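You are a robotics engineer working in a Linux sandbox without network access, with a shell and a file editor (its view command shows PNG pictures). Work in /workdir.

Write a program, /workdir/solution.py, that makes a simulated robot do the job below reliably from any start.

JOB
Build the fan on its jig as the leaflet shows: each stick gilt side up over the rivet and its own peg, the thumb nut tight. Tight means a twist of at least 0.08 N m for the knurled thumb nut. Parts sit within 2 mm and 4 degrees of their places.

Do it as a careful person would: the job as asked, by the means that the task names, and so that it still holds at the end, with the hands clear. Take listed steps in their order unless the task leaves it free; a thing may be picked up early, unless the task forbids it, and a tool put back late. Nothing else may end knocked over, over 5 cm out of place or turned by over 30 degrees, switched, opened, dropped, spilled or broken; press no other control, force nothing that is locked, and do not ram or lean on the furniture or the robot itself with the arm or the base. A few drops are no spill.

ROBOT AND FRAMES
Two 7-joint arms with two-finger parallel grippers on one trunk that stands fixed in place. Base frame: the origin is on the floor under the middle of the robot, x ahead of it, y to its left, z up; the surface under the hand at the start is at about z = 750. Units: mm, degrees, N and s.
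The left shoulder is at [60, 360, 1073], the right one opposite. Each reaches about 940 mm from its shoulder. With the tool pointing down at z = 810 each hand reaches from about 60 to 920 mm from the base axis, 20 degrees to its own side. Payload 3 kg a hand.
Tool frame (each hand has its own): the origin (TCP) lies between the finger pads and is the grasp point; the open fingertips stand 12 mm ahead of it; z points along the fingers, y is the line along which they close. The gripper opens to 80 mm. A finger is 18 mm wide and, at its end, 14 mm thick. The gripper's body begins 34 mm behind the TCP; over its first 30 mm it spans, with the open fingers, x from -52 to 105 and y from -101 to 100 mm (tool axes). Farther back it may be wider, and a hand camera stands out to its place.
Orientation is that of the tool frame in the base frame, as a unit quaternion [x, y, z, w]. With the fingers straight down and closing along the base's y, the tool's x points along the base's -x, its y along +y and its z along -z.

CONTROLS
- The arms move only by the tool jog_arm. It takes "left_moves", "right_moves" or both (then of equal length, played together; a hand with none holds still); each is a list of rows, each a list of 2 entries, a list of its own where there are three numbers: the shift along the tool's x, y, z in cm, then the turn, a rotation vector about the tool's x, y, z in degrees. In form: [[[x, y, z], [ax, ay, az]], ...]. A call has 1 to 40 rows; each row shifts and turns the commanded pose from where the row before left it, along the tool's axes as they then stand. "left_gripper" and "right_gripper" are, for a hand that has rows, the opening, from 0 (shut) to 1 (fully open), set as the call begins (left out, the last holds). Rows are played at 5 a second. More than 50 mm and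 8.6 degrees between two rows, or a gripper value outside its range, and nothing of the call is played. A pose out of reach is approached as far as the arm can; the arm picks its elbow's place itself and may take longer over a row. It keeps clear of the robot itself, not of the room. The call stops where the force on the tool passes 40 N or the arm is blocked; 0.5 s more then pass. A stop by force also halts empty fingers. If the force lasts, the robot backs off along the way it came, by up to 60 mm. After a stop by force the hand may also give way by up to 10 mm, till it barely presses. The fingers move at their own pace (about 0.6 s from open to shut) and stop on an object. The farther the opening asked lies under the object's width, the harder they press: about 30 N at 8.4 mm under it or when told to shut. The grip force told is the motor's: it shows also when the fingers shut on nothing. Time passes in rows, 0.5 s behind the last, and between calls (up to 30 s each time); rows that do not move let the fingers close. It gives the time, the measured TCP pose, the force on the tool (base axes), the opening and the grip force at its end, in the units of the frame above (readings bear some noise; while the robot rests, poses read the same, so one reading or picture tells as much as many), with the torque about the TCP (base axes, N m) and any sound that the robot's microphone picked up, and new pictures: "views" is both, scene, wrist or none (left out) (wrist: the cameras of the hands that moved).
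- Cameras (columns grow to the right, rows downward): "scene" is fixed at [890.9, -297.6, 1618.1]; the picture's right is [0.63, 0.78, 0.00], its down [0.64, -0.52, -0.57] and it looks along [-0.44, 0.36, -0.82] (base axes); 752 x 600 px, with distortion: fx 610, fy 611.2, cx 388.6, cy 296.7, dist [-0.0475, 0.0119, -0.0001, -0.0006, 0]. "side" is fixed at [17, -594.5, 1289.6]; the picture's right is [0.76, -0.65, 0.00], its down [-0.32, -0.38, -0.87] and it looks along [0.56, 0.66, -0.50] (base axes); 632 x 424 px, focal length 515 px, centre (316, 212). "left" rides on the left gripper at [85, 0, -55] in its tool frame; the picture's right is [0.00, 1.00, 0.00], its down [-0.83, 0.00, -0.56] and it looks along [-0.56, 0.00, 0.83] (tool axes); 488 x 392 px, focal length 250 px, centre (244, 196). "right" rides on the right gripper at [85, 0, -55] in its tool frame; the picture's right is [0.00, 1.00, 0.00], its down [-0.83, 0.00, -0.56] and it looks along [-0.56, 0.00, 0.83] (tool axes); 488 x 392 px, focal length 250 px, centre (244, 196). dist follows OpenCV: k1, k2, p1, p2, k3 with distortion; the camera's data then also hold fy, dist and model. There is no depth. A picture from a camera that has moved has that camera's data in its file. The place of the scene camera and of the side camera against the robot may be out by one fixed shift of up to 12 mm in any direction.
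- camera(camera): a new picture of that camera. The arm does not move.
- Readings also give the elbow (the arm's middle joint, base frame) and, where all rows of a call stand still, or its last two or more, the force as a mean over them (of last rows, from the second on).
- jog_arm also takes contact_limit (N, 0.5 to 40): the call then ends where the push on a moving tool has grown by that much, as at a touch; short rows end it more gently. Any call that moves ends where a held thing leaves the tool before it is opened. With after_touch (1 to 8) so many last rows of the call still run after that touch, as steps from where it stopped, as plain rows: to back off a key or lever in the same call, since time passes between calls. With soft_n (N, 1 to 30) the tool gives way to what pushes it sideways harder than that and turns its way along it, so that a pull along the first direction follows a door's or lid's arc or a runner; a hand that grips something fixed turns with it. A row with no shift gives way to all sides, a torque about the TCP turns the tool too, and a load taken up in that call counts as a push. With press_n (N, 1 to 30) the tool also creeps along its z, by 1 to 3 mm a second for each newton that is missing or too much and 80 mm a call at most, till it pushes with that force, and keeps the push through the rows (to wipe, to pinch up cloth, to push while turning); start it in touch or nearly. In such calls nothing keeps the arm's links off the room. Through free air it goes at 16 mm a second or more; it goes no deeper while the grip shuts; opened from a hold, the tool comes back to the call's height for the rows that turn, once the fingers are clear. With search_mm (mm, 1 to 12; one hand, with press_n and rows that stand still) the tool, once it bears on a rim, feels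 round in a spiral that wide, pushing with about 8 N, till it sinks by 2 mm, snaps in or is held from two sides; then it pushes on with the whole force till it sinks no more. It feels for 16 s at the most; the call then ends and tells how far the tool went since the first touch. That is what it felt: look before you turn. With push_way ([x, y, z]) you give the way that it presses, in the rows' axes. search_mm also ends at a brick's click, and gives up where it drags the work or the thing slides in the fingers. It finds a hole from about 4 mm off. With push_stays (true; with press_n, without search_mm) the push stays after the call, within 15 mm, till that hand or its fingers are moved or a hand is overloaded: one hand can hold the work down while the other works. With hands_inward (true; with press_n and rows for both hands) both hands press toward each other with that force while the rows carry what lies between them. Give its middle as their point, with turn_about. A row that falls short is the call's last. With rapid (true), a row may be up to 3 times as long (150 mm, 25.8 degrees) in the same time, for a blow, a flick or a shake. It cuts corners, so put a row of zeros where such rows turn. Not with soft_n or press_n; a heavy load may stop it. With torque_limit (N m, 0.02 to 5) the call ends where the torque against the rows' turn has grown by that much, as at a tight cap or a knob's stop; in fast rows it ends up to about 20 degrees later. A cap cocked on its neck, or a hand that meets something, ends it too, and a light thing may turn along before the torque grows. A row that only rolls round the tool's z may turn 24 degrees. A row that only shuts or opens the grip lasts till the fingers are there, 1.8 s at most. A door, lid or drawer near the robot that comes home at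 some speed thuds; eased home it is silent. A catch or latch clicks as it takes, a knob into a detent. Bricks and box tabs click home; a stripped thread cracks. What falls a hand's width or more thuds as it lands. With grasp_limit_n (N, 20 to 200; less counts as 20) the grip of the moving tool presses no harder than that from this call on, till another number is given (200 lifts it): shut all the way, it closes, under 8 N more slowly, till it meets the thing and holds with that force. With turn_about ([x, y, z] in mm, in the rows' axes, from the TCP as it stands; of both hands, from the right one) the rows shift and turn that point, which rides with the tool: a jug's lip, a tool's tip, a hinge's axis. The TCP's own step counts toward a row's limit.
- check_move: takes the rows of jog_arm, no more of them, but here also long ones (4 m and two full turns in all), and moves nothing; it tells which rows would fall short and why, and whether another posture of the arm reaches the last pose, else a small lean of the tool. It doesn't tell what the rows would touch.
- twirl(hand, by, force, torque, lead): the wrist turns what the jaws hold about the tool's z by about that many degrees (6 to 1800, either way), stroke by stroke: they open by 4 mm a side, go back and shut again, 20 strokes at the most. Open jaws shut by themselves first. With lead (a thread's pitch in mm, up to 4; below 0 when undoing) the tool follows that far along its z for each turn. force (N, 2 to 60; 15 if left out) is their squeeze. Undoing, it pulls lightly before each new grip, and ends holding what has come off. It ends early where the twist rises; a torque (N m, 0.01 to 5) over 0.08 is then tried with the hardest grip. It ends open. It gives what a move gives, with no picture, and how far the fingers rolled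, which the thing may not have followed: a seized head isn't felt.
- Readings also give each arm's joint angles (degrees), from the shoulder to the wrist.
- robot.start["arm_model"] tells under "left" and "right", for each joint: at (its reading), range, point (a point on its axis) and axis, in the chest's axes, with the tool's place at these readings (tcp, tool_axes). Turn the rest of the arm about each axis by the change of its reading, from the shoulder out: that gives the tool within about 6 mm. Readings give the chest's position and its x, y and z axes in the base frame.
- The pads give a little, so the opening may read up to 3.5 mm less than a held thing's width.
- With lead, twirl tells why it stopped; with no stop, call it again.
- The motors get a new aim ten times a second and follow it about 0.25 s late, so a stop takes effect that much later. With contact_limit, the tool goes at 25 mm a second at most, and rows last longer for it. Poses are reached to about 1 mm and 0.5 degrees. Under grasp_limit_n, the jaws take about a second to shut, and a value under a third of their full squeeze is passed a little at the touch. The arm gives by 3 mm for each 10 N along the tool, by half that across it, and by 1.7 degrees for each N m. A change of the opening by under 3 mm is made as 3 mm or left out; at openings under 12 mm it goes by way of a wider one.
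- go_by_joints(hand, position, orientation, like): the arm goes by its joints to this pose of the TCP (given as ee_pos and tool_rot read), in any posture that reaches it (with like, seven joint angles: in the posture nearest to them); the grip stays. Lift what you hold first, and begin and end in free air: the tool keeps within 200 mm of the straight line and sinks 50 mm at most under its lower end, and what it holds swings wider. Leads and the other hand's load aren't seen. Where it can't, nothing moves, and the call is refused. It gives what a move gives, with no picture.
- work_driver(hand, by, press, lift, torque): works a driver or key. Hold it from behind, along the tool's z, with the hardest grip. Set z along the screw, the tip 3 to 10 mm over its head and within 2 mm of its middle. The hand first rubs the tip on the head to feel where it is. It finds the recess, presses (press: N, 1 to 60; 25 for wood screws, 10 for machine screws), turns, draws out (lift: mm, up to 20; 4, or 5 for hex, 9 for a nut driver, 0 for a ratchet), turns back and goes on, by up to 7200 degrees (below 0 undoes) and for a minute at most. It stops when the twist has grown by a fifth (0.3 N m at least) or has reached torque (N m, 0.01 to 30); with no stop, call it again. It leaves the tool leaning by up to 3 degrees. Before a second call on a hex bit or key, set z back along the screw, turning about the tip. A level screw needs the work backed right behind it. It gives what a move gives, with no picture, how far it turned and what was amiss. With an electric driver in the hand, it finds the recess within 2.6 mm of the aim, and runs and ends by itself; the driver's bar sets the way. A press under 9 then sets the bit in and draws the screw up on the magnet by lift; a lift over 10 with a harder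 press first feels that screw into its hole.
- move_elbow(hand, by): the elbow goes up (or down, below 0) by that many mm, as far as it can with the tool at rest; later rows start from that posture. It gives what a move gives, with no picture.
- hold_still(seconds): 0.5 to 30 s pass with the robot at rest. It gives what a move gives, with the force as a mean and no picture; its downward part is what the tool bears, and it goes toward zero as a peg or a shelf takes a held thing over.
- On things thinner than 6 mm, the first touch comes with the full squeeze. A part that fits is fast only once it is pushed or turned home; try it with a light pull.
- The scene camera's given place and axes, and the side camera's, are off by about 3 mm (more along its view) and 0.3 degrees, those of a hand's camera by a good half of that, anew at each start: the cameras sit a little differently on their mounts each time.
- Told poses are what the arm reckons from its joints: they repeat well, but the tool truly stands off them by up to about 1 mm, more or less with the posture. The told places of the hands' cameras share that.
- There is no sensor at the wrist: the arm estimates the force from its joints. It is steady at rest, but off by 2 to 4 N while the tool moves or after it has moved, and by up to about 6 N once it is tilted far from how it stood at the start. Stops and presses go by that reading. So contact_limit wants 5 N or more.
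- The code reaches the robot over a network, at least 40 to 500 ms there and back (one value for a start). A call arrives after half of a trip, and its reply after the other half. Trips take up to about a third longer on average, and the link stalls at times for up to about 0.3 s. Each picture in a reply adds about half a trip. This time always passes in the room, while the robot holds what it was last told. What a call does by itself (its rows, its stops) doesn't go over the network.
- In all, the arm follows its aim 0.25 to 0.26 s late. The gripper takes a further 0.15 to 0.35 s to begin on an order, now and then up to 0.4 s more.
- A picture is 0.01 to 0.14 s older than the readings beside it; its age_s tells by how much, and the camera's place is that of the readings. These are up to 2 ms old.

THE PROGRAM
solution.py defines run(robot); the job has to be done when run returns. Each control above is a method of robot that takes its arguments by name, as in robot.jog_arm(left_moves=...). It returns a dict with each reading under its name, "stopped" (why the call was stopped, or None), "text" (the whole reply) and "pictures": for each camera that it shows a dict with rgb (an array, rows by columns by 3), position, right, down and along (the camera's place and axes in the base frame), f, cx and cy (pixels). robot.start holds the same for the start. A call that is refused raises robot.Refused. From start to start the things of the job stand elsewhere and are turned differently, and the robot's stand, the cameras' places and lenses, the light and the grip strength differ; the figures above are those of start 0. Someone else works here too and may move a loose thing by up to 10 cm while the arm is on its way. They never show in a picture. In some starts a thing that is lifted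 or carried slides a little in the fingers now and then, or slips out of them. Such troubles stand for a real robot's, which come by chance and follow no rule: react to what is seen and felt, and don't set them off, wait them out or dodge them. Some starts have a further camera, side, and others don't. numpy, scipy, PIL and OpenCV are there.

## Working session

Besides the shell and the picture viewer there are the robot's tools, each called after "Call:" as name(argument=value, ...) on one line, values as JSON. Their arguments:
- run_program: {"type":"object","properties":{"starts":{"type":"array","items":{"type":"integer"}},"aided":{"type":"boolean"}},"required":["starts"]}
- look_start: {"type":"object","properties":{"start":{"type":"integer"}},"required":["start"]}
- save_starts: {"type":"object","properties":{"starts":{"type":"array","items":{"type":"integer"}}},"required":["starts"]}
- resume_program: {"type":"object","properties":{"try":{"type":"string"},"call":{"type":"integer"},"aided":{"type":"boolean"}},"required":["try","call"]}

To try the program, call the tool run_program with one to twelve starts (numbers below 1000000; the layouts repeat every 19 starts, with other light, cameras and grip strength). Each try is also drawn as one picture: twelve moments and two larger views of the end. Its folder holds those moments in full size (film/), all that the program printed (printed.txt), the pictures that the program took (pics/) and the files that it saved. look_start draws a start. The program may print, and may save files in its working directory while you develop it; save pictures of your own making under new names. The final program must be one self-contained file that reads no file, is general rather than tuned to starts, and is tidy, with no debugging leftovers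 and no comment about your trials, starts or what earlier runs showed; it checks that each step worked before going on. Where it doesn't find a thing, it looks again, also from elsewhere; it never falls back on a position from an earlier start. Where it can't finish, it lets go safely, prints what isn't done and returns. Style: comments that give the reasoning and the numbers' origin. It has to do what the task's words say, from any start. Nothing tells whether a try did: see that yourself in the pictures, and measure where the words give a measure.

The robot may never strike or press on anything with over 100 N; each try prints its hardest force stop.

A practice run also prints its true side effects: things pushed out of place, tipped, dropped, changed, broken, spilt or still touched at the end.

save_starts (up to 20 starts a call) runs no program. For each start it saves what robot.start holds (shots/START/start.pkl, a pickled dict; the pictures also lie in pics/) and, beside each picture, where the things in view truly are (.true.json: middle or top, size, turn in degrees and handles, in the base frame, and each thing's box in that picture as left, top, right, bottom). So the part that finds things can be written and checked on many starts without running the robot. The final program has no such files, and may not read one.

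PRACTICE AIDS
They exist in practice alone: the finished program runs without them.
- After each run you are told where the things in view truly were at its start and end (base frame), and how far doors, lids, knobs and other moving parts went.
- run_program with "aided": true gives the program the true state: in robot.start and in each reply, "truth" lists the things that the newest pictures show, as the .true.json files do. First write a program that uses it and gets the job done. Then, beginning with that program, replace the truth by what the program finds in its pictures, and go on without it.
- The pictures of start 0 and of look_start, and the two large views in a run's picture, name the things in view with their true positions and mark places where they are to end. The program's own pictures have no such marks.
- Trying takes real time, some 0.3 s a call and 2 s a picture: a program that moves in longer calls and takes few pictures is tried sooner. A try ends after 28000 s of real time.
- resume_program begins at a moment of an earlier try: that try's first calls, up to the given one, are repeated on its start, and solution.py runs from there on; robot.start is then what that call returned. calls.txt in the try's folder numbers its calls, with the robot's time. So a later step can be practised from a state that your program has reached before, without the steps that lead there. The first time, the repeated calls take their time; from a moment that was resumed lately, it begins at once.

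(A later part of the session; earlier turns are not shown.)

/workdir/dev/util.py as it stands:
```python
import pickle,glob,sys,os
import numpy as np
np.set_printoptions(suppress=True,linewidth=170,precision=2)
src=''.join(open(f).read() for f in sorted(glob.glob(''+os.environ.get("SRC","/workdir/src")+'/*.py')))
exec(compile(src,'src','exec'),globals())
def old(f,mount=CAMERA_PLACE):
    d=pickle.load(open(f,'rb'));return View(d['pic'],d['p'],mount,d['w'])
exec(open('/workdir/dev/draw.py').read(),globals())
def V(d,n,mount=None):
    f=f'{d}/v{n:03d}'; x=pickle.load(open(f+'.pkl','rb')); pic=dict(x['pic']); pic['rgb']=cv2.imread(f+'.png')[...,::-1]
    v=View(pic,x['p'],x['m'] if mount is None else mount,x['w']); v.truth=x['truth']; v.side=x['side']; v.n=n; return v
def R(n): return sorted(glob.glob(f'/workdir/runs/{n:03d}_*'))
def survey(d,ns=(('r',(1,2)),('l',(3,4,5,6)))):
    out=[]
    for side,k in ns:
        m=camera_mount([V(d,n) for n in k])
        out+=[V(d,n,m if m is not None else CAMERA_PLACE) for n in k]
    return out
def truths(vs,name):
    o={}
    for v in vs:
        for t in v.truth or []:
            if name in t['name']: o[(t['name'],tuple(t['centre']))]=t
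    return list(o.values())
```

View /tmp/m.png

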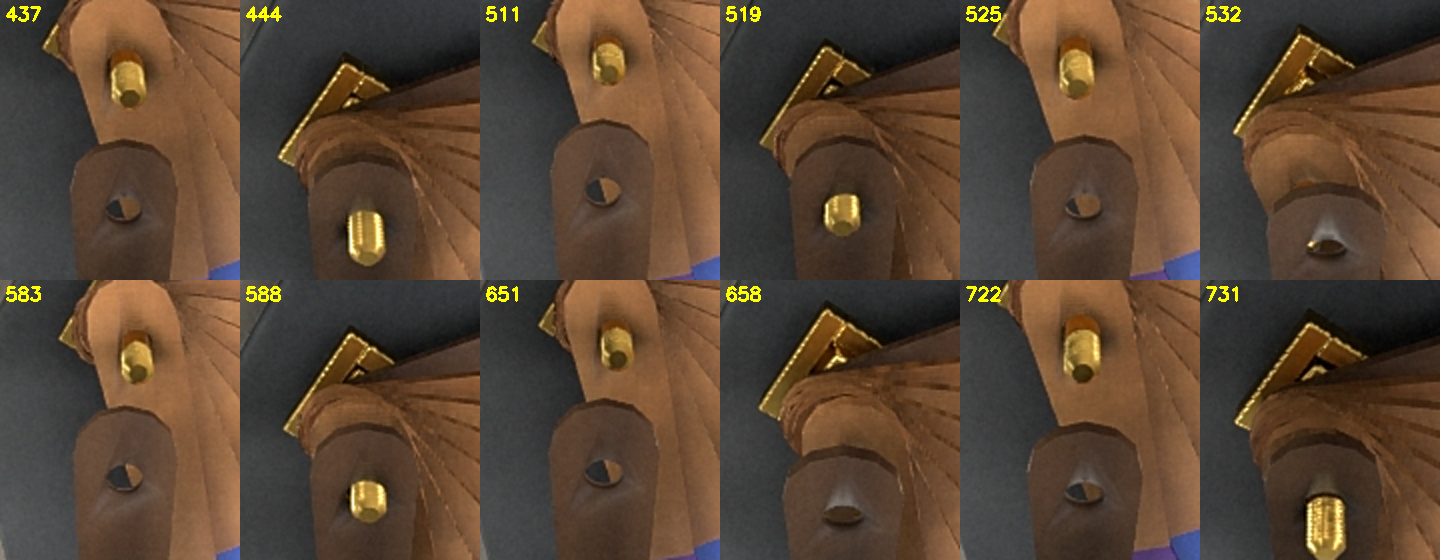

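```bash
cd /workdir && cmp solution.py dev/final_v53.py && echo same && wc solution.py && ls src runs | tail -60
```

```text
same
  2010  12357 101618 solution.py
041_start62
042_start62
043_start62
044_start76
044_start78
044_start80
044_start84
045_start76
046_start76
047_start80
048_start81
048_start85
048_start86
048_start89
049_start89
050_start101
050_start90
050_start91
050_start93
050_start94
050_start95
051_start102
051_start103
051_start106
051_start107
051_start111
051_start96
051_start97
051_start98
051_start99
052_start1905
052_start1909
052_start1910
052_start1913
052_start3806
052_start3808
052_start3812
052_start3816
052_start57001
052_start57007
053_start12345
053_start123457
053_start200
053_start31416
053_start400013
053_start4021
053_start52008
053_start654321
053_start7777
053_start88812

src:
00_head.py
10_geometry.py
20_view.py
30_parts.py
35_search.py
40_hand.py
45_room.py
50_job.py
```

```bash
cd /workdir && cat src/50_job.py
```

```text
# ----------------------------------------------------------------------------------------------
# The job
# ----------------------------------------------------------------------------------------------

# From here the hand cameras, looking straight down, cover the table within the arms' reach.
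SURVEY = {"right": ((620, -220), (420, -220)), "left": ((620, 420), (620, 100), (420, 100), (420, 420))}
SURVEY_HEIGHT = 1090.0
# Each new go at a step that failed looks from somewhere else.
SHIFTS = ((0, 0), (0, -30), (-40, 0), (30, -60), (-30, -60), (40, 0), (0, -90), (-60, -30))
MOST_FAILURES, MOST_ROUNDS = 14, 44  # at one step, and in all: four for each of the eleven parts
LOOK_HEIGHT = 48.0  # of the TCP over its grasp, for the last look at a part
SMALL_OPENING, STICK_OPENING = 32.0, 34.0
# Leans at which the block behind the gripper, and the camera, come within 5 mm of the table.
STEEPEST = (-50.0, 31.0)
# A stick is held by its shank, this far from the hole, with the fingertips this far under its face.
STICK_GRIP, GRIP_DEPTH = 44, 3.7
LEDGE = 24.2  # height over the rivet's foot at which the thread ends on the thicker, plain shank
# Pitch and roll that take a stick past that ledge: at 13 degrees the 2 mm wall of its hole overhangs by
# the ledge's width, and at 19 the hole gets too narrow. LEAN_ON is the play and the arm's scatter.
TILTS, LEAN_ON = [(15, 15), (15, -15), (11, 11), (11, -11), (15, 0)], 1.6
DRAG = 35.0  # makes room for a finger, with as much again to spare
MEETING = (520.0, 0.0)  # where a stick changes hands: both can lie on their sides there
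THREAD_PITCH = 0.8
TIGHT, TIGHTENING = 0.08, 0.25  # N m: what the job asks, and what is put on, for a margin
RIVET_PLAY = 3.5  # a 14 mm square can turn by about 4 degrees either way in a 15 mm seat
# Offsets at which the rivet's head, with its half a millimetre of play, is tried in the seat.
SEARCH = ((0, 0), (-0.6, 0), (0.6, 0), (0, 0.6), (0, -0.6), (-1.2, 0), (1.2, 0))


# A way to take a stick. Its width is as the pads meet it (0 by its faces), and the depth is how far the
# fingertips go past its edge. Only a firm grasp will do for threading.
Grasp = collections.namedtuple("Grasp", "tool opening width depth firm merit")


def overhead(x, y, z):
    """The tool pose that has the camera at this place, looking straight down."""
    rot = facing(0, -CAMERA_LEAN)
    return Pose((x, y, z) - rot @ CAMERA_PLACE, rot)


def fingertip_depth(rot):
    """How far the fingertips' lowest corner lies under the TCP."""
    return -(finger_points(0) @ rot[2]).min()


def over_ledge(ledge, held, height, pitch=0.0, roll=0.0, lean=0.0):
    """The tool pose that has a stick's hole this high over the ledge, tilted about the hole's middle."""
    middle = Pose((-lean, -np.sign(roll) * lean, height + STICK_THICKNESS / 2), turn(y=-pitch) @ turn(x=roll))
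    return ledge @ middle @ Pose(STICK_THICKNESS / 2 * UP) @ held.inverse()


def past_ledge(ledge, held, pitch, roll, steps=5):
    """Tool poses that take a stick from the rivet's thread down onto its thicker, plain shank.

    The hole has 0.7 mm of play on the thread but only 0.25 on the shank, which is less than the arm
    keeps to. So the stick is tilted and leant against the thread: the upper edge of the hole then
    touches, and that holds the lower edge just clear of the ledge. The rivet rocks a little.
    """
    shares = np.arange(1, steps + 1) / steps
    way = ([(3.5, k * pitch, k * roll, k * LEAN_ON) for k in shares]
           + [(3.5 - 4.9 * k, pitch, roll, LEAN_ON) for k in shares]
           + [(-2.2 + 0.8 * k, 4 + k * (pitch - 4), k * roll, k * LEAN_ON) for k in 1 - shares])
    return [over_ledge(ledge, held, *station) for station in way]


def twist_reached(stopped):
    """The torque at which twirl says that it ended."""
    if stopped and "rose to the torque" in stopped:
        return TIGHTENING
    told = re.search(r"about ([\d.]+) N m", stopped or "")
    return float(told[1]) if told else 0.0


class Builder:
    def __init__(self, robot):
        self.robot = robot
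        self.hands = [Hand(robot, "left"), Hand(robot, "right")]
        self.room = None
        self.count, self.nut_tight = 0, False  # count: sticks laid
        self.tried = []  # grasps that came to nothing
        self.mishaps = Trouble, robot.Refused, ValueError, cv2.error  # the last two: a picture makes no sense

    # -- getting about ---------------------------------------------------------------------------

    def other(self, hand):
        return next(other for other in self.hands if other is not hand)

    def route(self, hand, goal):
        """Up, across and down to a goal. The third leg, on which the hand turns, is where there is room.

        A load is carried just clear of everything, so that a fall is short.
        """
        height = self.room.top() + 10 + max(hand.hang(hand.pose.rot), hand.hang(goal.rot))
        start, end = (pose.raised(max(0.0, height - pose.pos[2])) for pose in (hand.pose, goal))
        if hand.windings([goal]) != [0] or start.gap(end)[1] > 10 or abs(start.pos[2] - end.pos[2]) > 60:
            return [start, self.room.turning_room(start), self.room.turning_room(end), end, goal]
        return [start, start, end, end, goal]

    def travel(self, hand, goal, above=0.0, then=(), **options):
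        """Goes to a place `above` a goal, in such a way that the goal and the poses `then` stay in reach."""
        goal, then = goal.raised(above), [goal, *then]
        route = self.route(hand, goal)
        turns = hand.winding([*route, *then])
        if turns is not None:
            hand.move(*route, turns=turns, **options)
            if hand.stopped:
                raise Trouble(f"the {hand.side} hand was {hand.stopped}")
        if turns is None or hand.pose.gap(goal)[0] > 5 or hand.pose.gap(goal)[1] > 3:
            raise OutOfReach(f"the {hand.side} hand does not get there")

    def withdraw(self, hand, goal):
        """Goes to a place high over the table, as nearly as the arm can."""
        route = self.route(hand, goal)
        hand.move(*route, turns=hand.windings(route)[0])

    def untwist(self, hand):
        """Near its shoulder an arm may twist its upper arm or its forearm right round, and lose reach."""
        if max(abs(hand.joints[2]), abs(hand.joints[4])) > 50 and not hand.load:
            log('UNTWIST',hand.side,hand.joints)
            self.withdraw(hand, hand.home)
            with contextlib.suppress(self.robot.Refused):
                hand.note(self.robot.go_by_joints(hand=hand.side, position=hand.home.pos.tolist(),
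                                                  orientation=Rotation.from_matrix(hand.home.rot).as_quat().tolist(),
                                                  like=hand.home_joints))

    def park(self, hand):
        place = self.room.board.apply((0, hand.sign * (BOARD_HALF[1] + 10), 0))
        goal = Pose((540, place[1], 1050), facing(0))
        for _ in range(2):
            if hand.pose.gap(goal)[0] > 20:
                self.untwist(hand)
                self.withdraw(hand, goal)

    def choose(self, tools, merits, hands=None):
        """The hand, and the number of the best of these tool poses that it reaches.

        Poses with a merit of 1 or less are left out, and so are those close to one that was out of reach.
        The other hand is taken out of the way.
        """
        costs = {}
        for hand in self.hands if hands is None else hands:
            stretch = np.linalg.norm(tools[np.argmax(merits)].pos - hand.shoulder)
            costs[hand] = np.array([hand.strain(tool) for tool in tools]) + stretch / 20 - merits
        usable = np.flatnonzero(np.asarray(merits) > 1)
        for hand in sorted(costs, key=lambda hand: costs[hand].min()) if len(usable) else ():
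            self.park(self.other(hand))
            self.untwist(hand)
            failed = []
            for index in usable[np.argsort(costs[hand][usable])]:
                if len(failed) < 40 and not tools[index].near(failed, 30, 18):
                    if hand.winding(self.route(hand, tools[index])) is not None:
                        return hand, index
                    failed.append(tools[index])
        raise OutOfReach("no hand can get there")

    # -- looking round ---------------------------------------------------------------------------

    def survey(self, shift=(0, 0)):
        """Finds everything afresh from above, then has a close look at each small brass thing."""
        views = []
        for hand in reversed(self.hands):
            own = []
            for place in SURVEY[hand.side]:
                goal = overhead(*np.add(place, shift), SURVEY_HEIGHT)
                hand.move(goal, turns=hand.windings([goal])[0], opening=FULL_OPENING)
                own.append(hand.look())
            if hand.mount is CAMERA_PLACE:
                mount = camera_mount(own)
                if mount is None:
                    raise Trouble(f"the {hand.side} camera does not show its fingers")
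                hand.mount = mount
            for view in own:
                view.camera.pos = view.tool.apply(hand.mount)
            views += own
        laid = [stick_place(index) for index in range(self.count)]
        board = find_board(views)
        jig = board and find_jig(views, board, laid)
        if not jig:
            raise Trouble("the board or the jig is not to be seen")
        self.room = room = Room(board, jig, laid)
        room.sticks = find_sticks(views, board, room.laid_poses())
        if self.count == 0:
            room.rivet_in = self.rivet_stands()
        elif self.count == len(ORDER):
            view = self.look_at_seat()
            room.nut_on = self.nut_height(view) is not None or self.nut_height(self.look_at_seat(view)) is not None
        spots = []
        for view in views:
            for place, _ in brass_patches(view, room.yellow_things()):
                if on_table(room.board, place) and all(np.linalg.norm(place - spot) > 20 for spot in spots):
                    spots.append(place)
        log('SURVEY',P(board),P(jig),[(c,round(q.pos[2]),round(q.tilt)) for c,q in room.sticks],spots,[h.mount for h in self.hands])
        for spot in spots:
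            if len(room.smalls) + room.rivet_in + room.nut_on < 2 and all(
                    np.linalg.norm(pose.pos - spot) > 25 for pose in room.smalls.values()):
                self.inspect(spot)

    def look_closely(self, point, before=None):
        """A view, from as near as there is room, of a small thing that stands on this point.

        If it can be, it is taken across the view `before`.
        """
        tools = [Pose(point + (NUT.grip_height + LOOK_HEIGHT) * UP - back * turn(z=heading)[:, 0],
                      facing(heading, lean)) for heading in range(0, 360, 15) for lean, back in ((0, 0), (20, 9))]
        merits = self.room.clearance(tools, SMALL_OPENING) - np.tile((0, 5), 24)
        if before:
            merits *= [1 - abs(tool.gap(before.tool)[1] - 80) / 100 for tool in tools]
        hand, index = self.choose(tools, merits)
        self.travel(hand, tools[index], opening=SMALL_OPENING)
        return hand.look()

    def inspect(self, spot):
        """Looks at a place from close by and from two sides, and notes the small parts that lie there."""
        room = self.room
        point = np.append(spot[:2], room.ground(spot))
        try:
            view = self.look_closely(point)
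            patches = [patch for place, patch in brass_patches(view, room.yellow_things())
                       if on_table(room.board, place) and np.linalg.norm(place - spot) < 25]
            views = [view, self.look_closely(point, view)] if patches else []
        except OutOfReach:
            return
        for patch in patches:
            found = recognise(views, patch, room.ground)
            if found:
                room.smalls[found[0].name] = found[1]
                log('FOUND',found[0].name,P(found[1])); tlog(found[0].name)

    def check_jig(self, view, stick=None):
        """Takes the jig's place from a close view, which a further stick may partly hide."""
        room = self.room
        cover = [room.jig.inverse() @ stick] if stick else []
        jig, share = fit_outline(lambda eye: jig_outline(eye, room.laid, cover), room.jig, [view],
                                 (3, 3, 1.0, 0.1, 0.1, 1))
        log('  jig',P(jig),round(share,2))
        if share < 0.5:
            raise Trouble("the jig is not where it was")
        room.jig = level(jig.pos, jig.yaw)

    def check_rivet(self, view):
        """The pose of the rivet in its seat, where it has half a millimetre of play."""
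        foot = max(HEAD_HEIGHT, stick_place(self.count).pos[2] - SEAT_FLOOR - STICK_THICKNESS) + 0.5
        seat = self.room.jig.raised(SEAT_FLOOR)
        rivet, share = fit_outline(lambda eye: shank_outline(eye, foot), seat, [view],
                                   (0.4, 0.4, 0.05, 0.05, 0.05, 0.05), (3, 2, 1.5))
        log('  rivet',(seat.inverse()@rivet).pos,round(share,2))
        if share < 0.4:
            raise Trouble("the rivet does not stand in its seat")
        return rivet

    def look_at_seat(self, before=None):
        view = self.look_closely(self.room.jig.apply((0, 0, SEAT_FLOOR + RIVET_LENGTH - NUT.grip_height)), before)
        self.check_jig(view)
        return view

    def rivet_stands(self, view=None):
        """Whether the bare rivet stands in its seat; cocked on the rim it would lean by 12 degrees.

        Toppled along the line of sight it looks much the same, so it is looked at from two sides.
        """
        for second in (False, True):
            if second or not view:
                view = self.look_at_seat(view)
            seat = self.room.jig.raised(SEAT_FLOOR)
            rivet, share = fit_outline(lambda eye: shank_outline(eye, HEAD_HEIGHT), seat, [view],
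                                       (1, 1, 0.3, 3, 3, 0.1))
            brass = brass_share(view, [rivet.apply(lathe(((1.5, HEAD_HEIGHT), (1.5, 30))))])
            log('RIVET',P(seat.inverse()@rivet),round(share,2),round(brass,2)); tlog('rivet')
            if share < 0.6 or brass < 0.6 or rivet.tilt > 5:
                return False
        return True

    def nut_height(self, view):
        """How far the nut stands over the thread's end; None if it isn't on the rivet.

        Its side can be as dark as the guard under it, so fits are started from several heights.
        """
        end = self.room.jig.raised(SEAT_FLOOR + LEDGE)
        nut, share = max((fit_outline(nut_outline, end.raised(height), [view], (0.5, 0.5, 1.5, 1, 1, 0.1))
                          for height in (-1, 2, 5)), key=lambda fit: fit[1])
        brass = brass_share(view, [nut.apply(NUT_BODIES[0])])
        log('NUT',P(end.inverse()@nut),round(share,2),round(brass,2)); tlog('nut')
        return nut.pos[2] - end.pos[2] if share > 0.6 and brass > 0.4 else None

    # -- the rivet and the nut -------------------------------------------------------------------
< truncated lines 288-602 >
...WN @ turn(x=math.copysign(90, seen.rot[2, 1]))
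        held.pos[1] -= held.apply((held.pos[0], 0, 0))[1]  # the pads have centred it
        room.sticks, hand.load = others, (colour, held)
        return grasp, share_of("gilt", seen.apply(GILT_POINTS), [view]) > 0.3

    def turn_over(self, giver):
        """Holds a stick on edge between the arms, for the other hand to take it from its other face."""
        taker, (colour, held) = self.other(giver), giver.load
        along = max((STICK_GRIP, 75), key=lambda x: abs(x - held.pos[0]))
        width = stick_width(along)
        stick = Pose((*MEETING, self.room.top() + 130), turn(x=-90 * giver.sign))  # a hand is 208 mm wide
        flipped = stick @ Pose(-STICK_THICKNESS * UP, turn(x=180))
        grasp = flipped @ Pose((along, 0, FINGERTIP - 7), DOWN)
        self.untwist(taker)
        for hand, goal in ((giver, stick @ held.inverse()), (taker, grasp @ Pose((0, 0, -60)))):
            self.travel(hand, Pose(goal.pos + (0, 70 * hand.sign, 0), facing(0)))
            hand.move(goal, opening=None if hand is giver else width + 24)
        giver.check_grip()
        taker.move(grasp, step=4, contact_limit=8)
        log('MEET',giver.pose.gap(stick @ held.inverse()),taker.pose.gap(grasp))
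        taker.grip_edges(width)
        taker.load = colour, taker.pose.inverse() @ flipped
        giver.release(giver.opening + 24, -giver.pose.rot[:, 2])
        for hand in (giver, taker):
            hand.move(Pose(hand.pose.pos + (0, 70 * hand.sign, 0), facing(0)))
        self.park(giver)
        return taker

    def put_stick(self, hand, side):
        """Lays the stick in a hand on a free stretch of the rails, if it can be on this side (+1: left).

        The hand has room to lean by 15 degrees. A stick that sits further aslant settles as it is let go.
        """
        colour, held = hand.load
        slant = rotation_vector(DOWN @ held.rot)
        left = turn(*slant * max(0.0, 1 - 15 / max(np.linalg.norm(slant), 1)))
        lowest = min(np.vstack(STICK_BODIES), key=lambda corner: corner @ left[2])
        places, room_left = self.room.rack_places()
        tools = [place @ Pose(lowest - left @ lowest, left) @ held.inverse() for place in places]
        ways = np.array([tool.gap(hand.pose)[0] for tool in tools])
        wanted = [side * self.room.board.inverse().apply(place.pos)[1] > 0 for place in places]
        merits = np.minimum(room_left, 12) + 8 + 8 * np.array(wanted) - ways / 100
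        _, index = self.choose(tools, merits * (self.room.room_for(HAND_BODY, tools) > 0), [hand])
        log('PUTBACK',colour,P(places[index]),room_left[index],slant)
        self.travel(hand, tools[index], above=10)
        hand.lower(10)
        hand.release(hand.opening + 14)
        self.room.sticks.append((colour, places[index]))

    def check_stick(self, hand, view):
        """Where a stick sits in the fingers. It turns between the pads easily, so that is tried too."""
        hand.check_grip()
        colour, held = hand.load
        pivot, fits = Pose((0, 0, held.pos[2])), []
        for pitch, slide in itertools.product((0, 4, -4, 9, -9, 15), (0, 5, -5)):
            guess = view.tool @ pivot @ Pose((slide, 0, 0), turn(y=pitch)) @ pivot.inverse() @ held
            fits.append(fit_outline(stick_outline, guess, [view], (2, 2, 2, 2, 2, 2)))
            if fits[-1][1] > 0.85:
                break
        pose, share = max(fits, key=lambda fit: fit[1])
        log('  held',(view.tool.inverse()@pose).pos,rotation_vector(DOWN@view.tool.rot.T@pose.rot),round(share,2),len(fits))
        if share < 0.65:
            raise Trouble(f"the {colour} stick has slid in the fingers")
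        hand.load = colour, view.tool.inverse() @ pose
        return hand.load[1]

    def thread_stick(self, hand):
        """Brings the stick in a hand down over the rivet, past the ledge, and onto the stick before."""
        room, index, held = self.room, self.count, hand.load[1]
        ledge = room.jig @ level((0, 0, SEAT_FLOOR + LEDGE), stick_place(index).yaw)

        def at(height, pitch=0.0):
            return over_ledge(ledge, held, height, pitch)

        for attempt in range(4):
            self.travel(hand, at(RIVET_LENGTH - LEDGE + 8).shifted(14 * ledge.rot[:, 0]),
                        then=[at(3.5), at(0, 11)])
            view = hand.look()
            held = self.check_stick(hand, view)
            if angle_between(held.rot[:, 2], -UP) > 12 or not 35 < held.pos[0] < 53:
                raise Trouble("the stick sits badly in the fingers")
            self.check_jig(view, view.tool @ held)
            foot = self.check_rivet(view).pos
            ledge = level(foot + LEDGE * UP, bearing(room.jig.apply(peg_shoulder(index)) - foot))
            hand.move(at(10))
            hand.settle(at(10), held.pos, rounds=2)
            hand.move(at(3.5), step=2)
            tilts = TILTS[attempt % 2:] + TILTS[:1]
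            tilt = next((tilt for tilt in tilts if hand.reaches(past_ledge(ledge, held, *tilt))), None)
            if tilt is None:
                hand.move(at(12), step=3)
                raise OutOfReach(f"the {hand.side} hand cannot tilt the stick there")
            hand.move(*past_ledge(ledge, held, *tilt))
            view = hand.look()
            held = self.check_stick(hand, view)
            height = (ledge.inverse() @ view.tool @ held).pos[2] - STICK_THICKNESS
            log('TRIAL',index,attempt,view.n,tilt,(ledge.inverse() @ view.tool @ held).pos-(0,0,2))
            if height > -1.5 and height < 2:
                # Too near the ledge to tell: a stick that is caught does not follow the hand further.
                hand.move(hand.pose.raised(-1.5))
                view = hand.look()
                held = self.check_stick(hand, view)
                height = (ledge.inverse() @ view.tool @ held).pos[2] - STICK_THICKNESS
                log('TRIAL+',height)
            if height < -1.2:
                hand.settle(at(height, 4), held.pos, rounds=1)
                return self.sink_stick(hand, ledge, height)
            hand.move(at(max(height, 0) + 1), at(12), step=3)
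        raise Trouble("the stick does not go over the rivet")

    def sink_stick(self, hand, ledge, height):
        """Takes a stick from this height on the rivet's shank down to its place, and lets go.

        The fingertips must stay over the stick before; for the last ones that takes a slight slope.
        """
        held = hand.load[1]
        seat = stick_place(self.count).pos[2] - STICK_THICKNESS - SEAT_FLOOR - LEDGE
        above = seat + 0.3 + max(0.0, -held.inverse().apply(finger_points(14))[:, 2].min() - STICK_THICKNESS)
        slope = math.degrees(max(0.0, above + 2.2) / 35)
        way = [over_ledge(ledge, held, station, slope) for station in (height, min(above, -2.2))]
        hand.jog(hand.rows(way, 3) + [STILL], contact_limit=6)
        hand.release(26)

    def handle_stick(self, hand, stick, view):
        """Grips a stick and takes it a step further. Tells whether it should now lie in its place.

        One that lay awkwardly, or gilt side down, is first laid on the rails. One that is on the rivet's
        shank already is only turned onto its peg: pulled off, it could bind and lift the rivet.
        """
        grasp, gilt_up = self.grip_stick(hand, stick, view)
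        if not grasp.width:
            hand.move(hand.pose.raised(16), step=2)
            hand.check_grip(0.5)
            self.put_stick(hand, hand.sign)
            return False
        ledge = self.room.jig @ level((0, 0, SEAT_FLOOR + LEDGE), stick_place(self.count).yaw)
        hole = (ledge.inverse() @ hand.pose @ hand.load[1]).pos
        if gilt_up and np.linalg.norm(hole[:2]) < 2.5 and hole[2] < 0.5:
            ledge, height = ledge @ Pose((*hole[:2], 0)), min(hole[2] - 0.5, -2.2)
            log('ON SHANK',hole)
            hand.move(over_ledge(ledge, hand.load[1], height, 4), step=2)
            self.sink_stick(hand, ledge, height)
            return True
        hand.move(hand.pose.raised(10), step=5)
        hand.check_grip()
        self.tried = []
        if grasp.firm and gilt_up:
            self.thread_stick(hand)
            return True
        if gilt_up:
            self.travel(hand, hand.pose, above=30)
        else:
            hand = self.turn_over(hand)
        self.check_stick(hand, hand.look())
        self.put_stick(hand, hand.sign)
        return False

    def lay_stick(self):
        """Lays the next stick. A hand that lacks the reach leaves it to the other."""
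        room, unable = self.room, []
        for _ in range(5):
            stick, hand, tool = self.choose_stick(ORDER[self.count], unable)
            try:
                self.travel(hand, tool, above=LOOK_HEIGHT, opening=STICK_OPENING)
                view = hand.look()
                if max(stick.gap(room.jig @ stick_place(self.count))) < 8 and self.lies_in_place(view):
                    room.sticks = [entry for entry in room.sticks if entry[1] is not stick]
                elif not self.handle_stick(hand, stick, view):
                    continue
                elif not self.lies_in_place(hand.look()):
                    raise Trouble("the stick does not lie in its place")
                room.laid.append(stick_place(self.count))
                self.count += 1
                return
            except OutOfReach:
                log('HANDOVER',__import__('sys').exc_info()[1])
                unable.append(hand)
                if hand.load:
                    self.put_stick(hand, -hand.sign)
                elif self.other(hand).load:
                    raise
        raise Trouble("neither hand gets the stick to its place")

    # -- the nut ---------------------------------------------------------------------------------

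    def over_rivet(self, height, hands=None):
        """A hand, and its pose for holding the nut this high over the thread's end."""
        point = self.room.jig.apply((0, 0, SEAT_FLOOR + LEDGE + height + NUT.grip_height))
        tools = [Pose(point, facing(heading)) for heading in range(0, 360, 20)]
        hand, index = self.choose(tools, np.full(len(tools), 10.0), hands)
        return hand, tools[index]

    def start_nut(self):
        """Sets the nut on the rivet's tip. Returns the hand, which still holds it."""
        hand, _ = self.fetch_small(NUT)
        _, tool = self.over_rivet(RIVET_LENGTH - LEDGE + 8, [hand])
        self.travel(hand, tool @ Pose((-50, 0, 0)), then=[tool])  # the nut must not hide the rivet
        view = hand.look()
        held = self.check_small(hand, view)
        self.check_jig(view)
        goal = Pose(self.check_rivet(view).apply((0, 0, RIVET_LENGTH + 3)) - tool.rot @ held.pos, tool.rot)
        hand.move(goal)
        hand.settle(goal, held.pos)
        hand.check_grip()
        hand.advance(8, 6)
        log('NUT on',(goal.inverse()@hand.pose).pos,hand.stopped is not None)
        return hand

    def screw_nut(self):
        """Runs the nut down in rounds of two turns, looking after each, until the twist has risen."""
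        hand = None if self.room.nut_on else self.start_nut()
        height = 2.0
        for _ in range(8):
            if not (hand and hand.load):
                hand, tool = self.over_rivet(max(height - 1, 0), hand and [hand])
                self.travel(hand, tool, above=12, opening=SMALL_OPENING + 4)
                hand.settle(tool.raised(12), rounds=1)
                hand.lower(12)
            hand.note(self.robot.twirl(hand=hand.side, by=720, lead=THREAD_PITCH, torque=TIGHTENING))
            log('  twirl',hand.reply.get('fingers rolled'),hand.stopped)
            risen = twist_reached(hand.stopped) > 1.5 * TIGHT
            if risen:
                # The rivet now stands at the end of its play. It follows the tight nut back to the middle.
                hand.set_opening(0)
                hand.jog([row(spin=(0, 0, -RIVET_PLAY))] + [STILL] * 2)
            hand.release(SMALL_OPENING + 4)
            view = hand.look()
            self.check_jig(view)
            height = self.nut_height(view)
            if height is None:
                raise Trouble("the nut is not on the rivet")
            if risen and height < 1.5:  # the thread is 5 mm long
                self.nut_tight = True
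                return
        raise Trouble("the nut does not run down")

    # -- the whole -------------------------------------------------------------------------------

    def put_down(self, hand):
        """Sets down what a hand holds: in a good place if it can, or else just where it is."""
        try:
            if hand.load[0] in ORDER:
                self.put_stick(hand, hand.sign)
            else:
                self.put_small(hand, 0)
        except self.mishaps:
            if hand.opening > 2.0:
                hand.lower(hand.pose.pos[2] - self.room.ground(hand.pose.pos) - FINGERTIP)
                hand.release(hand.opening + 14)

    def clear_hands(self):
        """Empties the hands and takes them out of the way, the lower one first."""
        for hand in sorted(self.hands, key=lambda hand: hand.pose.pos[2]):
            with contextlib.suppress(*self.mishaps):
                hand.jog([STILL])
                if hand.load and hand.opening > 2.0:
                    self.put_down(hand)
                elif hand.opening < 10:
                    hand.set_opening(12)  # a stick that has turned on edge reads like empty fingers
                hand.load = None
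                self.park(hand)

    def steps(self):
        """Does the steps that are left, and yields after each."""
        if not self.room.rivet_in:
            self.seat_rivet()
            yield
        while self.count < len(ORDER):
            self.lay_stick()
            yield
        self.screw_nut()

    def undone(self):
        left = [] if self.room and self.room.rivet_in else ["the rivet"]
        left += [f"the {colour} stick" for colour in ORDER[self.count:]]
        return left + ([] if self.nut_tight else ["the thumb nut"])

    def build(self):
        """After any mishap the hands are emptied, everything is found afresh, and the work goes on from there."""
        failures = 0
        for _ in range(MOST_ROUNDS):
            try:
                self.survey(SHIFTS[failures % len(SHIFTS)])
                for _ in self.steps():
                    failures = 0
            except self.mishaps as mishap:
                print(f"Looking again: {mishap}")
                log('TROUBLE',mishap); log(*([] if isinstance(mishap,Trouble) else [__import__('traceback').format_exc()]))
                failures += 1
            if self.room:
                self.clear_hands()
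            if self.nut_tight or failures == MOST_FAILURES:
                break
        print("Not done: " + ", ".join(self.undone()) if self.undone() else "The fan is built.")


def run(robot):
    Builder(robot).build()
```

```bash
cd /workdir && cat runs/053_start12345/printed.txt | head -30; ls runs/053_start12345 | head; for r in runs/05[0-2]_start*; do echo -n "$r: "; cat $r/printed.txt $r/log*.txt 2>/dev/null | grep -a 'TRIAL ' | awk '{for(i=1;i<=NF;i++) if($i=="TRIAL") printf "%s ", $(i+1)}'; echo; done; cat /tmp/tn2.py; cat /tmp/tp2.py
```

```text
Looking again: the left hand was stopped in row 15 (left hand): the held thing left the tool; the commanded pose is now the measured one
Looking again: the stick sits badly in the fingers
Looking again: the stick sits badly in the fingers
Looking again: the stick sits badly in the fingers
Looking again: the stick sits badly in the fingers
The fan is built.
calls.txt
film
film.png
pics
printed.txt
solution.py
runs/050_start101: 
runs/050_start90: 
runs/050_start91: 
runs/050_start93: 
runs/050_start94: 
runs/050_start95: 
runs/051_start102: 
runs/051_start103: 
runs/051_start106: 
runs/051_start107: 
runs/051_start111: 
runs/051_start96: 
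runs/051_start97: 
runs/051_start98: 
runs/051_start99: 
runs/052_start1905: 
runs/052_start1909: 
runs/052_start1910: 
runs/052_start1913: 
runs/052_start3806: 
runs/052_start3808: 
runs/052_start3812: 
runs/052_start3816: 
runs/052_start57001: 
runs/052_start57007: 
exec(open('/workdir/dev/util.py').read())
import json
def log(*a): pass
def tlog(*a): pass
def P(p): return ''
def J(f,w,mount=CAMERA_PLACE):
    d=json.load(open(f[:-4]+'.json')); d['rgb']=cv2.imread(f)[...,::-1]
    axes=Rotation.from_matrix(np.column_stack([d['right'],d['down'],d['along']])).as_matrix()
    pos=np.array(d['position'])-axes@CAMERA_AXES.T@CAMERA_PLACE
    return View(d,pos,mount,w)
if __name__=='__main__':
    d='/workdir/runs/052_start1910/pics/'
    fs=sorted(glob.glob(d+'*.png')); print(fs[:8])
    mr=camera_mount([J(d+f'{n}_right.png',80) for n in (443,445)]); ml=camera_mount([J(d+f'{n}_left.png',80) for n in (447,449)])
    print(mr,ml)
    laid=[stick_place(i) for i in range(9)]
    for n,s,w in ((428,'right',36),(438,'right',36),(461,'left',32),(471,'left',36),(485,'left',36)):
        v=J(d+f'{n}_{s}.png',w,mr if s=='right' else ml)
        jig,sh=fit_outline(lambda eye: jig_outline(eye,laid),level((413,50,759.5)),[v],(3,3,1,.1,.1,1)); jig=level(jig.pos,jig.yaw)
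        end=jig.raised(SEAT_FLOOR+LEDGE); o=[]
        for h in (-1,2,5):
            nut,share=fit_outline(nut_outline,end.raised(h),[v],(0.5,0.5,1.5,1,1,0.1),(4,3,2,1.5)); o.append((round(float(nut.pos[2]-end.pos[2]),1),round(float(share),2),round(float(brass_share(v,[nut.apply(NUT_BODIES[0])])),2)))
        print(n,jig.pos,round(sh,2),o)
__name__='x'
exec(open('/tmp/tn2.py').read())
for st,ns in ((12345,(451,464,511,536,583,604,651,662,708,719)),(4021,(346,))):
    d=f'/workdir/runs/053_start{st}'
    fs=[f for f in sorted(glob.glob(d+'/pics/*.png')) if '000_' not in f]
    M={'right':camera_mount([J(f,80) for f in fs[:2]]),'left':camera_mount([J(f,80) for f in fs[2:6]])}
    for f in fs:
        n=int(f.split('/')[-1][:3])
        if not ns[0]-15<=n<=ns[-1]+15: continue
        s=f.split('_')[-1][:-4]; pos=json.load(open(f[:-4]+'.json'))['position']
        if pos[2]>1000: continue
        v=J(f,13.4,M[s]); held=Pose((44,0,8.3),DOWN); pivot=Pose((0,0,8.3)); fits=[]
        for pitch,sl in itertools.product((0,4,9,15,21,-9),(0,5,-5)):
            fits.append(fit_outline(stick_outline,v.tool@pivot@Pose((sl,0,0),turn(y=pitch))@pivot.inverse()@held,[v],(2,2,2,2,2,2)))
            if fits[-1][1]>0.85: break
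        p,sh=max(fits,key=lambda f:f[1]); h=v.tool.inverse()@p
        print(st,n,s,v.tool.pos.round(),round(sh,2),*( (h.pos.round(1),rotation_vector(DOWN@h.rot).round(1)) if sh>0.65 else ()))
```

```bash
cd /workdir && cat src/20_view.py
```

```text
# ----------------------------------------------------------------------------------------------
# Pictures of the hand cameras, and fitting a known outline to the edges in them
# ----------------------------------------------------------------------------------------------

CAMERA_PLACE = np.array([85.0, 0.0, -55.0])  # nominal, tool frame
CAMERA_LEAN = 34.24                          # its view against the fingers, degrees
CAMERA_AXES = turn(y=-CAMERA_LEAN) @ turn(z=90)


class View:
    """A picture with the camera's place, which is reckoned from the tool's place and the mount."""

    def __init__(self, picture, tool_pos, mount, opening):
        self.rgb = np.asarray(picture["rgb"], np.float32)
        self.focal = picture["f"]
        self.centre = np.array([picture["cx"], picture["cy"]], float)
        axes = np.column_stack([picture["right"], picture["down"], picture["along"]])
        axes = Rotation.from_matrix(axes).as_matrix()
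        # The camera's axes come with one more digit than the tool's quaternion.
        self.tool = Pose(tool_pos, axes @ CAMERA_AXES.T)
        self.camera = Pose(self.tool.apply(mount), axes)
        self.opening = opening
        self.free = self._free_pixels()
        # Log ratios of red and of blue to green. Most of any picture is grey, so taking off the
        # median takes off the camera's colour cast.
        light = np.log(cv2.GaussianBlur(self.rgb, (0, 0), 0.8) + 8)
        tint = light[..., ::2] - light[..., 1:2]
        self.tint = tint - np.median(tint[self.free > 0], axis=0)

    def _free_pixels(self):
        """Mask of what the fingers leave to be seen: each is a pad and a slanting shank."""
        free = np.zeros(self.rgb.shape[:2], np.uint8)
        free[3:-3, 3:-3] = 1
        for side in (1, -1):
            for ends in (((10, -2, 14), (-7, -2, 14)), ((-5, 7, 15), (-34, 12, 34))):
                corners = [(x, side * (self.opening / 2 + y), z)
                           for z, *across in ends for y in across for x in (-9, 10)]
                hull = cv2.convexHull(np.rint(self.project(self.tool.apply(corners))).astype(np.int32))
                cv2.fillConvexPoly(free, hull, 0)
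        return free

    def project(self, points):
        local = (np.asarray(points, float) - self.camera.pos) @ self.camera.rot
        return self.centre + self.focal * local[..., :2] / np.maximum(local[..., 2:], 1.0)

    def on_plane(self, pixel, z):
        """The point at height z that is seen at this pixel."""
        ray = self.camera.rot @ np.append((np.asarray(pixel) - self.centre) / self.focal, 1.0)
        return self.camera.pos + ray * (z - self.camera.pos[2]) / ray[2]

    def shows(self, pixels):
        return sample(self.free, pixels, cv2.INTER_NEAREST) > 0


def sample(image, pixels, interpolation=cv2.INTER_LINEAR):
    """Values of an image at an array of (column, row) places; zero outside."""
    pixels = np.asarray(pixels, np.float32)
    if not pixels.size:
        return np.zeros(pixels.shape[:-1] + image.shape[2:])
    values = cv2.remap(image, pixels.reshape(-1, *pixels.shape[-2:]), None, interpolation)
    return values.reshape(pixels.shape[:-1] + image.shape[2:])


# An outline is an array with one row for each edge point: its place, the direction of the edge,
# the direction in which the background lies, and how the picture's red changes that way
# (+1 rises, -1 falls, 0: any change of colour will do).

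def edge_points(places, along, outward, change):
    places = np.asarray(places, float)
    return np.column_stack([places, np.broadcast_to(along, places.shape),
                            np.broadcast_to(outward, places.shape), np.full(len(places), change)])


def line_edge(a, b, step, change=0, trim=1.0, outward=None):
    """Straight edge; unless told otherwise the background is on its right, seen from above."""
    a, b = np.asarray(a, float), np.asarray(b, float)
    length, along = np.linalg.norm(b - a), unit(b - a)
    count = max(1, round((length - 2 * trim) / step))
    offsets = trim + (np.arange(count) + 0.5) / count * (length - 2 * trim)
    outward = np.cross(along, UP) if outward is None else outward
    return edge_points(a + offsets[:, None] * along, along, outward, change)


def polygon_edge(corners, z, step, change=0, trim=1.0):
    return np.vstack([line_edge((*a, z), (*b, z), step, change, trim)
                      for a, b in zip(corners, np.roll(corners, -1, axis=0))])


def arc_edge(centre, radius, count, change=0, start=0.0, end=360.0):
    """Level arc; a radius below 0 makes it the rim of a hole."""
    angles = np.radians(start + (np.arange(count) + 0.5) / count * (end - start))
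    radial = np.column_stack([np.cos(angles), np.sin(angles), np.zeros(count)])
    return edge_points(np.asarray(centre) + abs(radius) * radial, np.cross(UP, radial),
                       np.sign(radius) * radial, change)


def square(half):
    return np.array([(-half, -half), (half, -half), (half, half), (-half, half)])


def placed(edges, pose):
    return np.column_stack([pose.apply(edges[:, :3]), edges[:, 3:6] @ pose.rot.T,
                            edges[:, 6:9] @ pose.rot.T, edges[:, 9]])


def faces_eye(edges, eye):
    return np.sum((eye - edges[:, :3]) * edges[:, 6:9], axis=1) > 0


def slab_silhouette(edges, eye, thickness):
    """Where a slab's side is in view, its lower edge is what stands out against the background."""
    edges = edges.copy()
    edges[faces_eye(edges, eye), 2] -= thickness
    return edges


def lathe(profile, sides=24):
    """Corners of a turned body with this (radius, height) profile."""
    angles = np.radians(np.arange(sides) * 360 / sides)
    return np.array([(r * math.cos(a), r * math.sin(a), z) for r, z in profile for a in angles])


def silhouette(bodies, eye, step=1.0, creases=()):
    """Outline of convex bodies (arrays of corners) that are joined into one thing.

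    `creases` are further edges of the first body, kept where no other body stands before them.
    """
    sight = unit(np.vstack(bodies).mean(axis=0) - eye)
    across = unit(np.cross(sight, np.eye(3)[np.argmin(np.abs(sight))]))
    axes = np.column_stack([across, np.cross(sight, across), sight])

    def flat(points):
        local = (points - eye) @ axes
        return (100 * local[:, :2] / local[:, 2:]).astype(np.float32)

    rings = [body[cv2.convexHull(flat(body), returnPoints=False)[:, 0]] for body in bodies]
    parts = []
    for ring in rings:
        legs = np.roll(ring, -1, axis=0) - ring
        lengths = np.linalg.norm(np.cross(legs, sight), axis=1)  # as they are seen
        starts = np.cumsum(lengths) - lengths
        stations = np.arange(step / 2, lengths.sum(), step)
        leg = np.searchsorted(starts, stations) - 1
        along = unit(legs[leg])
        places = ring[leg] + legs[leg] * ((stations - starts[leg]) / lengths[leg])[:, None]
        edges = edge_points(places, along, unit(np.cross(along, places - eye)), 0)
        if ring is rings[0]:
            edges = np.vstack([edges, *creases])
        for other in rings:
            if other is not ring:
                hull = flat(other)
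                edges = edges[[cv2.pointPolygonTest(hull, tuple(map(float, point)), True) < -0.3
                               for point in flat(edges[:, :3])]]
        parts.append(edges)
    return np.vstack(parts)


def in_picture(edges, pose, view):
    """Pixels of the edge points and the unit normals there, pointing to the background."""
    pixels = view.project(pose.apply(edges[:, :3]))
    along, outward = (view.project(pose.apply(edges[:, :3] + 0.05 * edges[:, k:k + 3])) - pixels
                      for k in (3, 6))
    normals = unit(along)[:, ::-1] * [1, -1]
    return pixels, normals * np.where(np.sum(normals * outward, axis=1) < 0, -1, 1)[:, None]


def find_edges(image, pixels, normals, change, reach):
    """Looks along each normal for the clearest step near by.

    Gives its offset in pixels (NaN for none) and its contrast, above 0 where the outside is brighter.
    """
    offsets = np.arange(-reach - 1.5, reach + 1.6, 0.5)
    line = pixels[:, None] + offsets[None, :, None] * normals[:, None]
    sideways = (normals[:, ::-1] * [1, -1])[:, None]
    profile = sum(sample(image, line + k * sideways, cv2.INTER_CUBIC) for k in (-1, 0, 1)) / 3
    slope = (profile[:, 4:] + profile[:, 3:-1] - profile[:, 1:-3] - profile[:, :-4]) / 3
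    offsets = offsets[2:-2]
    strength = np.where(change[:, None] == 0, np.linalg.norm(slope, axis=2),
                        change[:, None] * slope[..., 0])
    before, here, after = strength[:, :-2], strength[:, 1:-1], strength[:, 2:]
    peaks = (here >= before) & (here > after) & (here > 3.0)  # the grain gives slopes of up to 2
    # The root keeps a bright edge next door from outbidding a faint one in the right place.
    merit = peaks * np.sqrt(np.abs(here)) * np.exp(-0.5 * (offsets[1:-1] / reach) ** 2)
    rows, best = np.arange(len(pixels)), np.argmax(merit, axis=1)
    a, b, c = before[rows, best], here[rows, best], after[rows, best]
    fine = offsets[1:-1][best] + 0.25 * (a - c) / np.minimum(a - 2 * b + c, -1e-6)
    inside, outside = (profile[rows, best + k].mean(axis=1) + 10 for k in (0, 6))
    return np.where(peaks[rows, best], fine, np.nan), (outside - inside) / (outside + inside)


def fit_outline(outline, guess, views, spread, reaches=(8, 5, 3, 2, 1.5), start=None):
    """Moves a thing's pose till its outline lies on the edges in the views.

    `outline(eye)` gives the edges seen from a place in the thing's frame. `spread` says how far the
    guess may be off along and about each of the thing's axes (mm, degrees), so that whatever the
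    pictures leave open stays as guessed. Returns the pose and the share of its edge points that
    have an edge within a pixel.
    """
    def posed(x):
        return guess @ Pose(x[:3], turn(*x[3:6]))

    def misses(x):
        # x[6] is the swelling of bright shapes that blur brings, in pixels.
        pose = posed(x)
        return np.concatenate([np.sum((view.project(pose.apply(edges[:, :3])) - found) * normals, axis=1)
                               - x[6] * contrast for view, edges, found, normals, contrast in matches])

    def cost(x):
        scaled = misses(x) / scale
        return np.append(np.sign(scaled) * np.sqrt(np.log1p(scaled ** 2)), x / np.append(spread, 0.5))

    x = np.zeros(7)
    if start is not None:
        offset = guess.inverse() @ start
        x[:6] = np.append(offset.pos, rotation_vector(offset.rot))
    for reach in reaches:
        pose, matches, expected = posed(x), [], 0
        for view in views:
            edges = outline(pose.inverse().apply(view.camera.pos))
            pixels, normals = in_picture(edges, pose, view)
            shown = view.shows(pixels + 2 * normals) & view.shows(pixels - 2 * normals)
            offsets, contrast = find_edges(view.rgb, pixels, normals, edges[:, 9], reach)
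            good = shown & np.isfinite(offsets)
            found = pixels + offsets[:, None] * normals
            matches.append((view, edges[good], found[good], normals[good], contrast[good]))
            expected += shown.sum()
        if sum(len(match[1]) for match in matches) < 12:
            return pose, 0.0
        scale = max(0.5, reach / 3)
        x = least_squares(cost, x, x_scale=np.append(np.minimum(spread, 1.0), 0.2), max_nfev=12).x
    return posed(x), np.sum(np.abs(misses(x)) < 1.0) / expected


def pad_outline(opening):
    """Edges of the two black pads in the tool frame: their ends, and where they meet the finger.

    Measured in pictures from cameras that had been calibrated against the jig.
    """
    parts = []
    for side in (1, -1):
        def at(x, y, z):
            return x, side * (opening / 2 + y), z
        parts.append(line_edge(at(9, 9.2, 8), at(9, 9.3, -4), 0.7, 1, 0, (0, side, 0)))
        parts.append(line_edge(at(9, 7.5, 9.2), at(9, 0, 9.05), 0.7, 1, 0, (0, 0, 1)))
        parts.append(line_edge(at(7, 8.15, -5.7), at(-6, 8.15, -5.7), 1.5, 1, 0, (0, side, 0)))
    return np.vstack(parts)


def camera_mount(views):
    """Where the camera sits on the tool, from where it sees the pads; None if they don't show.

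    The mount is some 2 mm off its nominal place, more than the sticks' holes allow.
    """
    best, best_share = None, 0.5
    for view in views:
        bare = copy.copy(view)
        bare.free = np.ones_like(view.free)
        edges = pad_outline(view.opening)
        pads, share = fit_outline(lambda eye: edges, view.tool, [bare], (2, 2, 2, 0.02, 0.02, 0.15),
                                  (12, 8, 5, 3, 2, 1.5))
        if share > best_share:
            best, best_share = view.tool.inverse().apply(view.camera.pos - pads.pos + view.tool.pos), share
    return best
```

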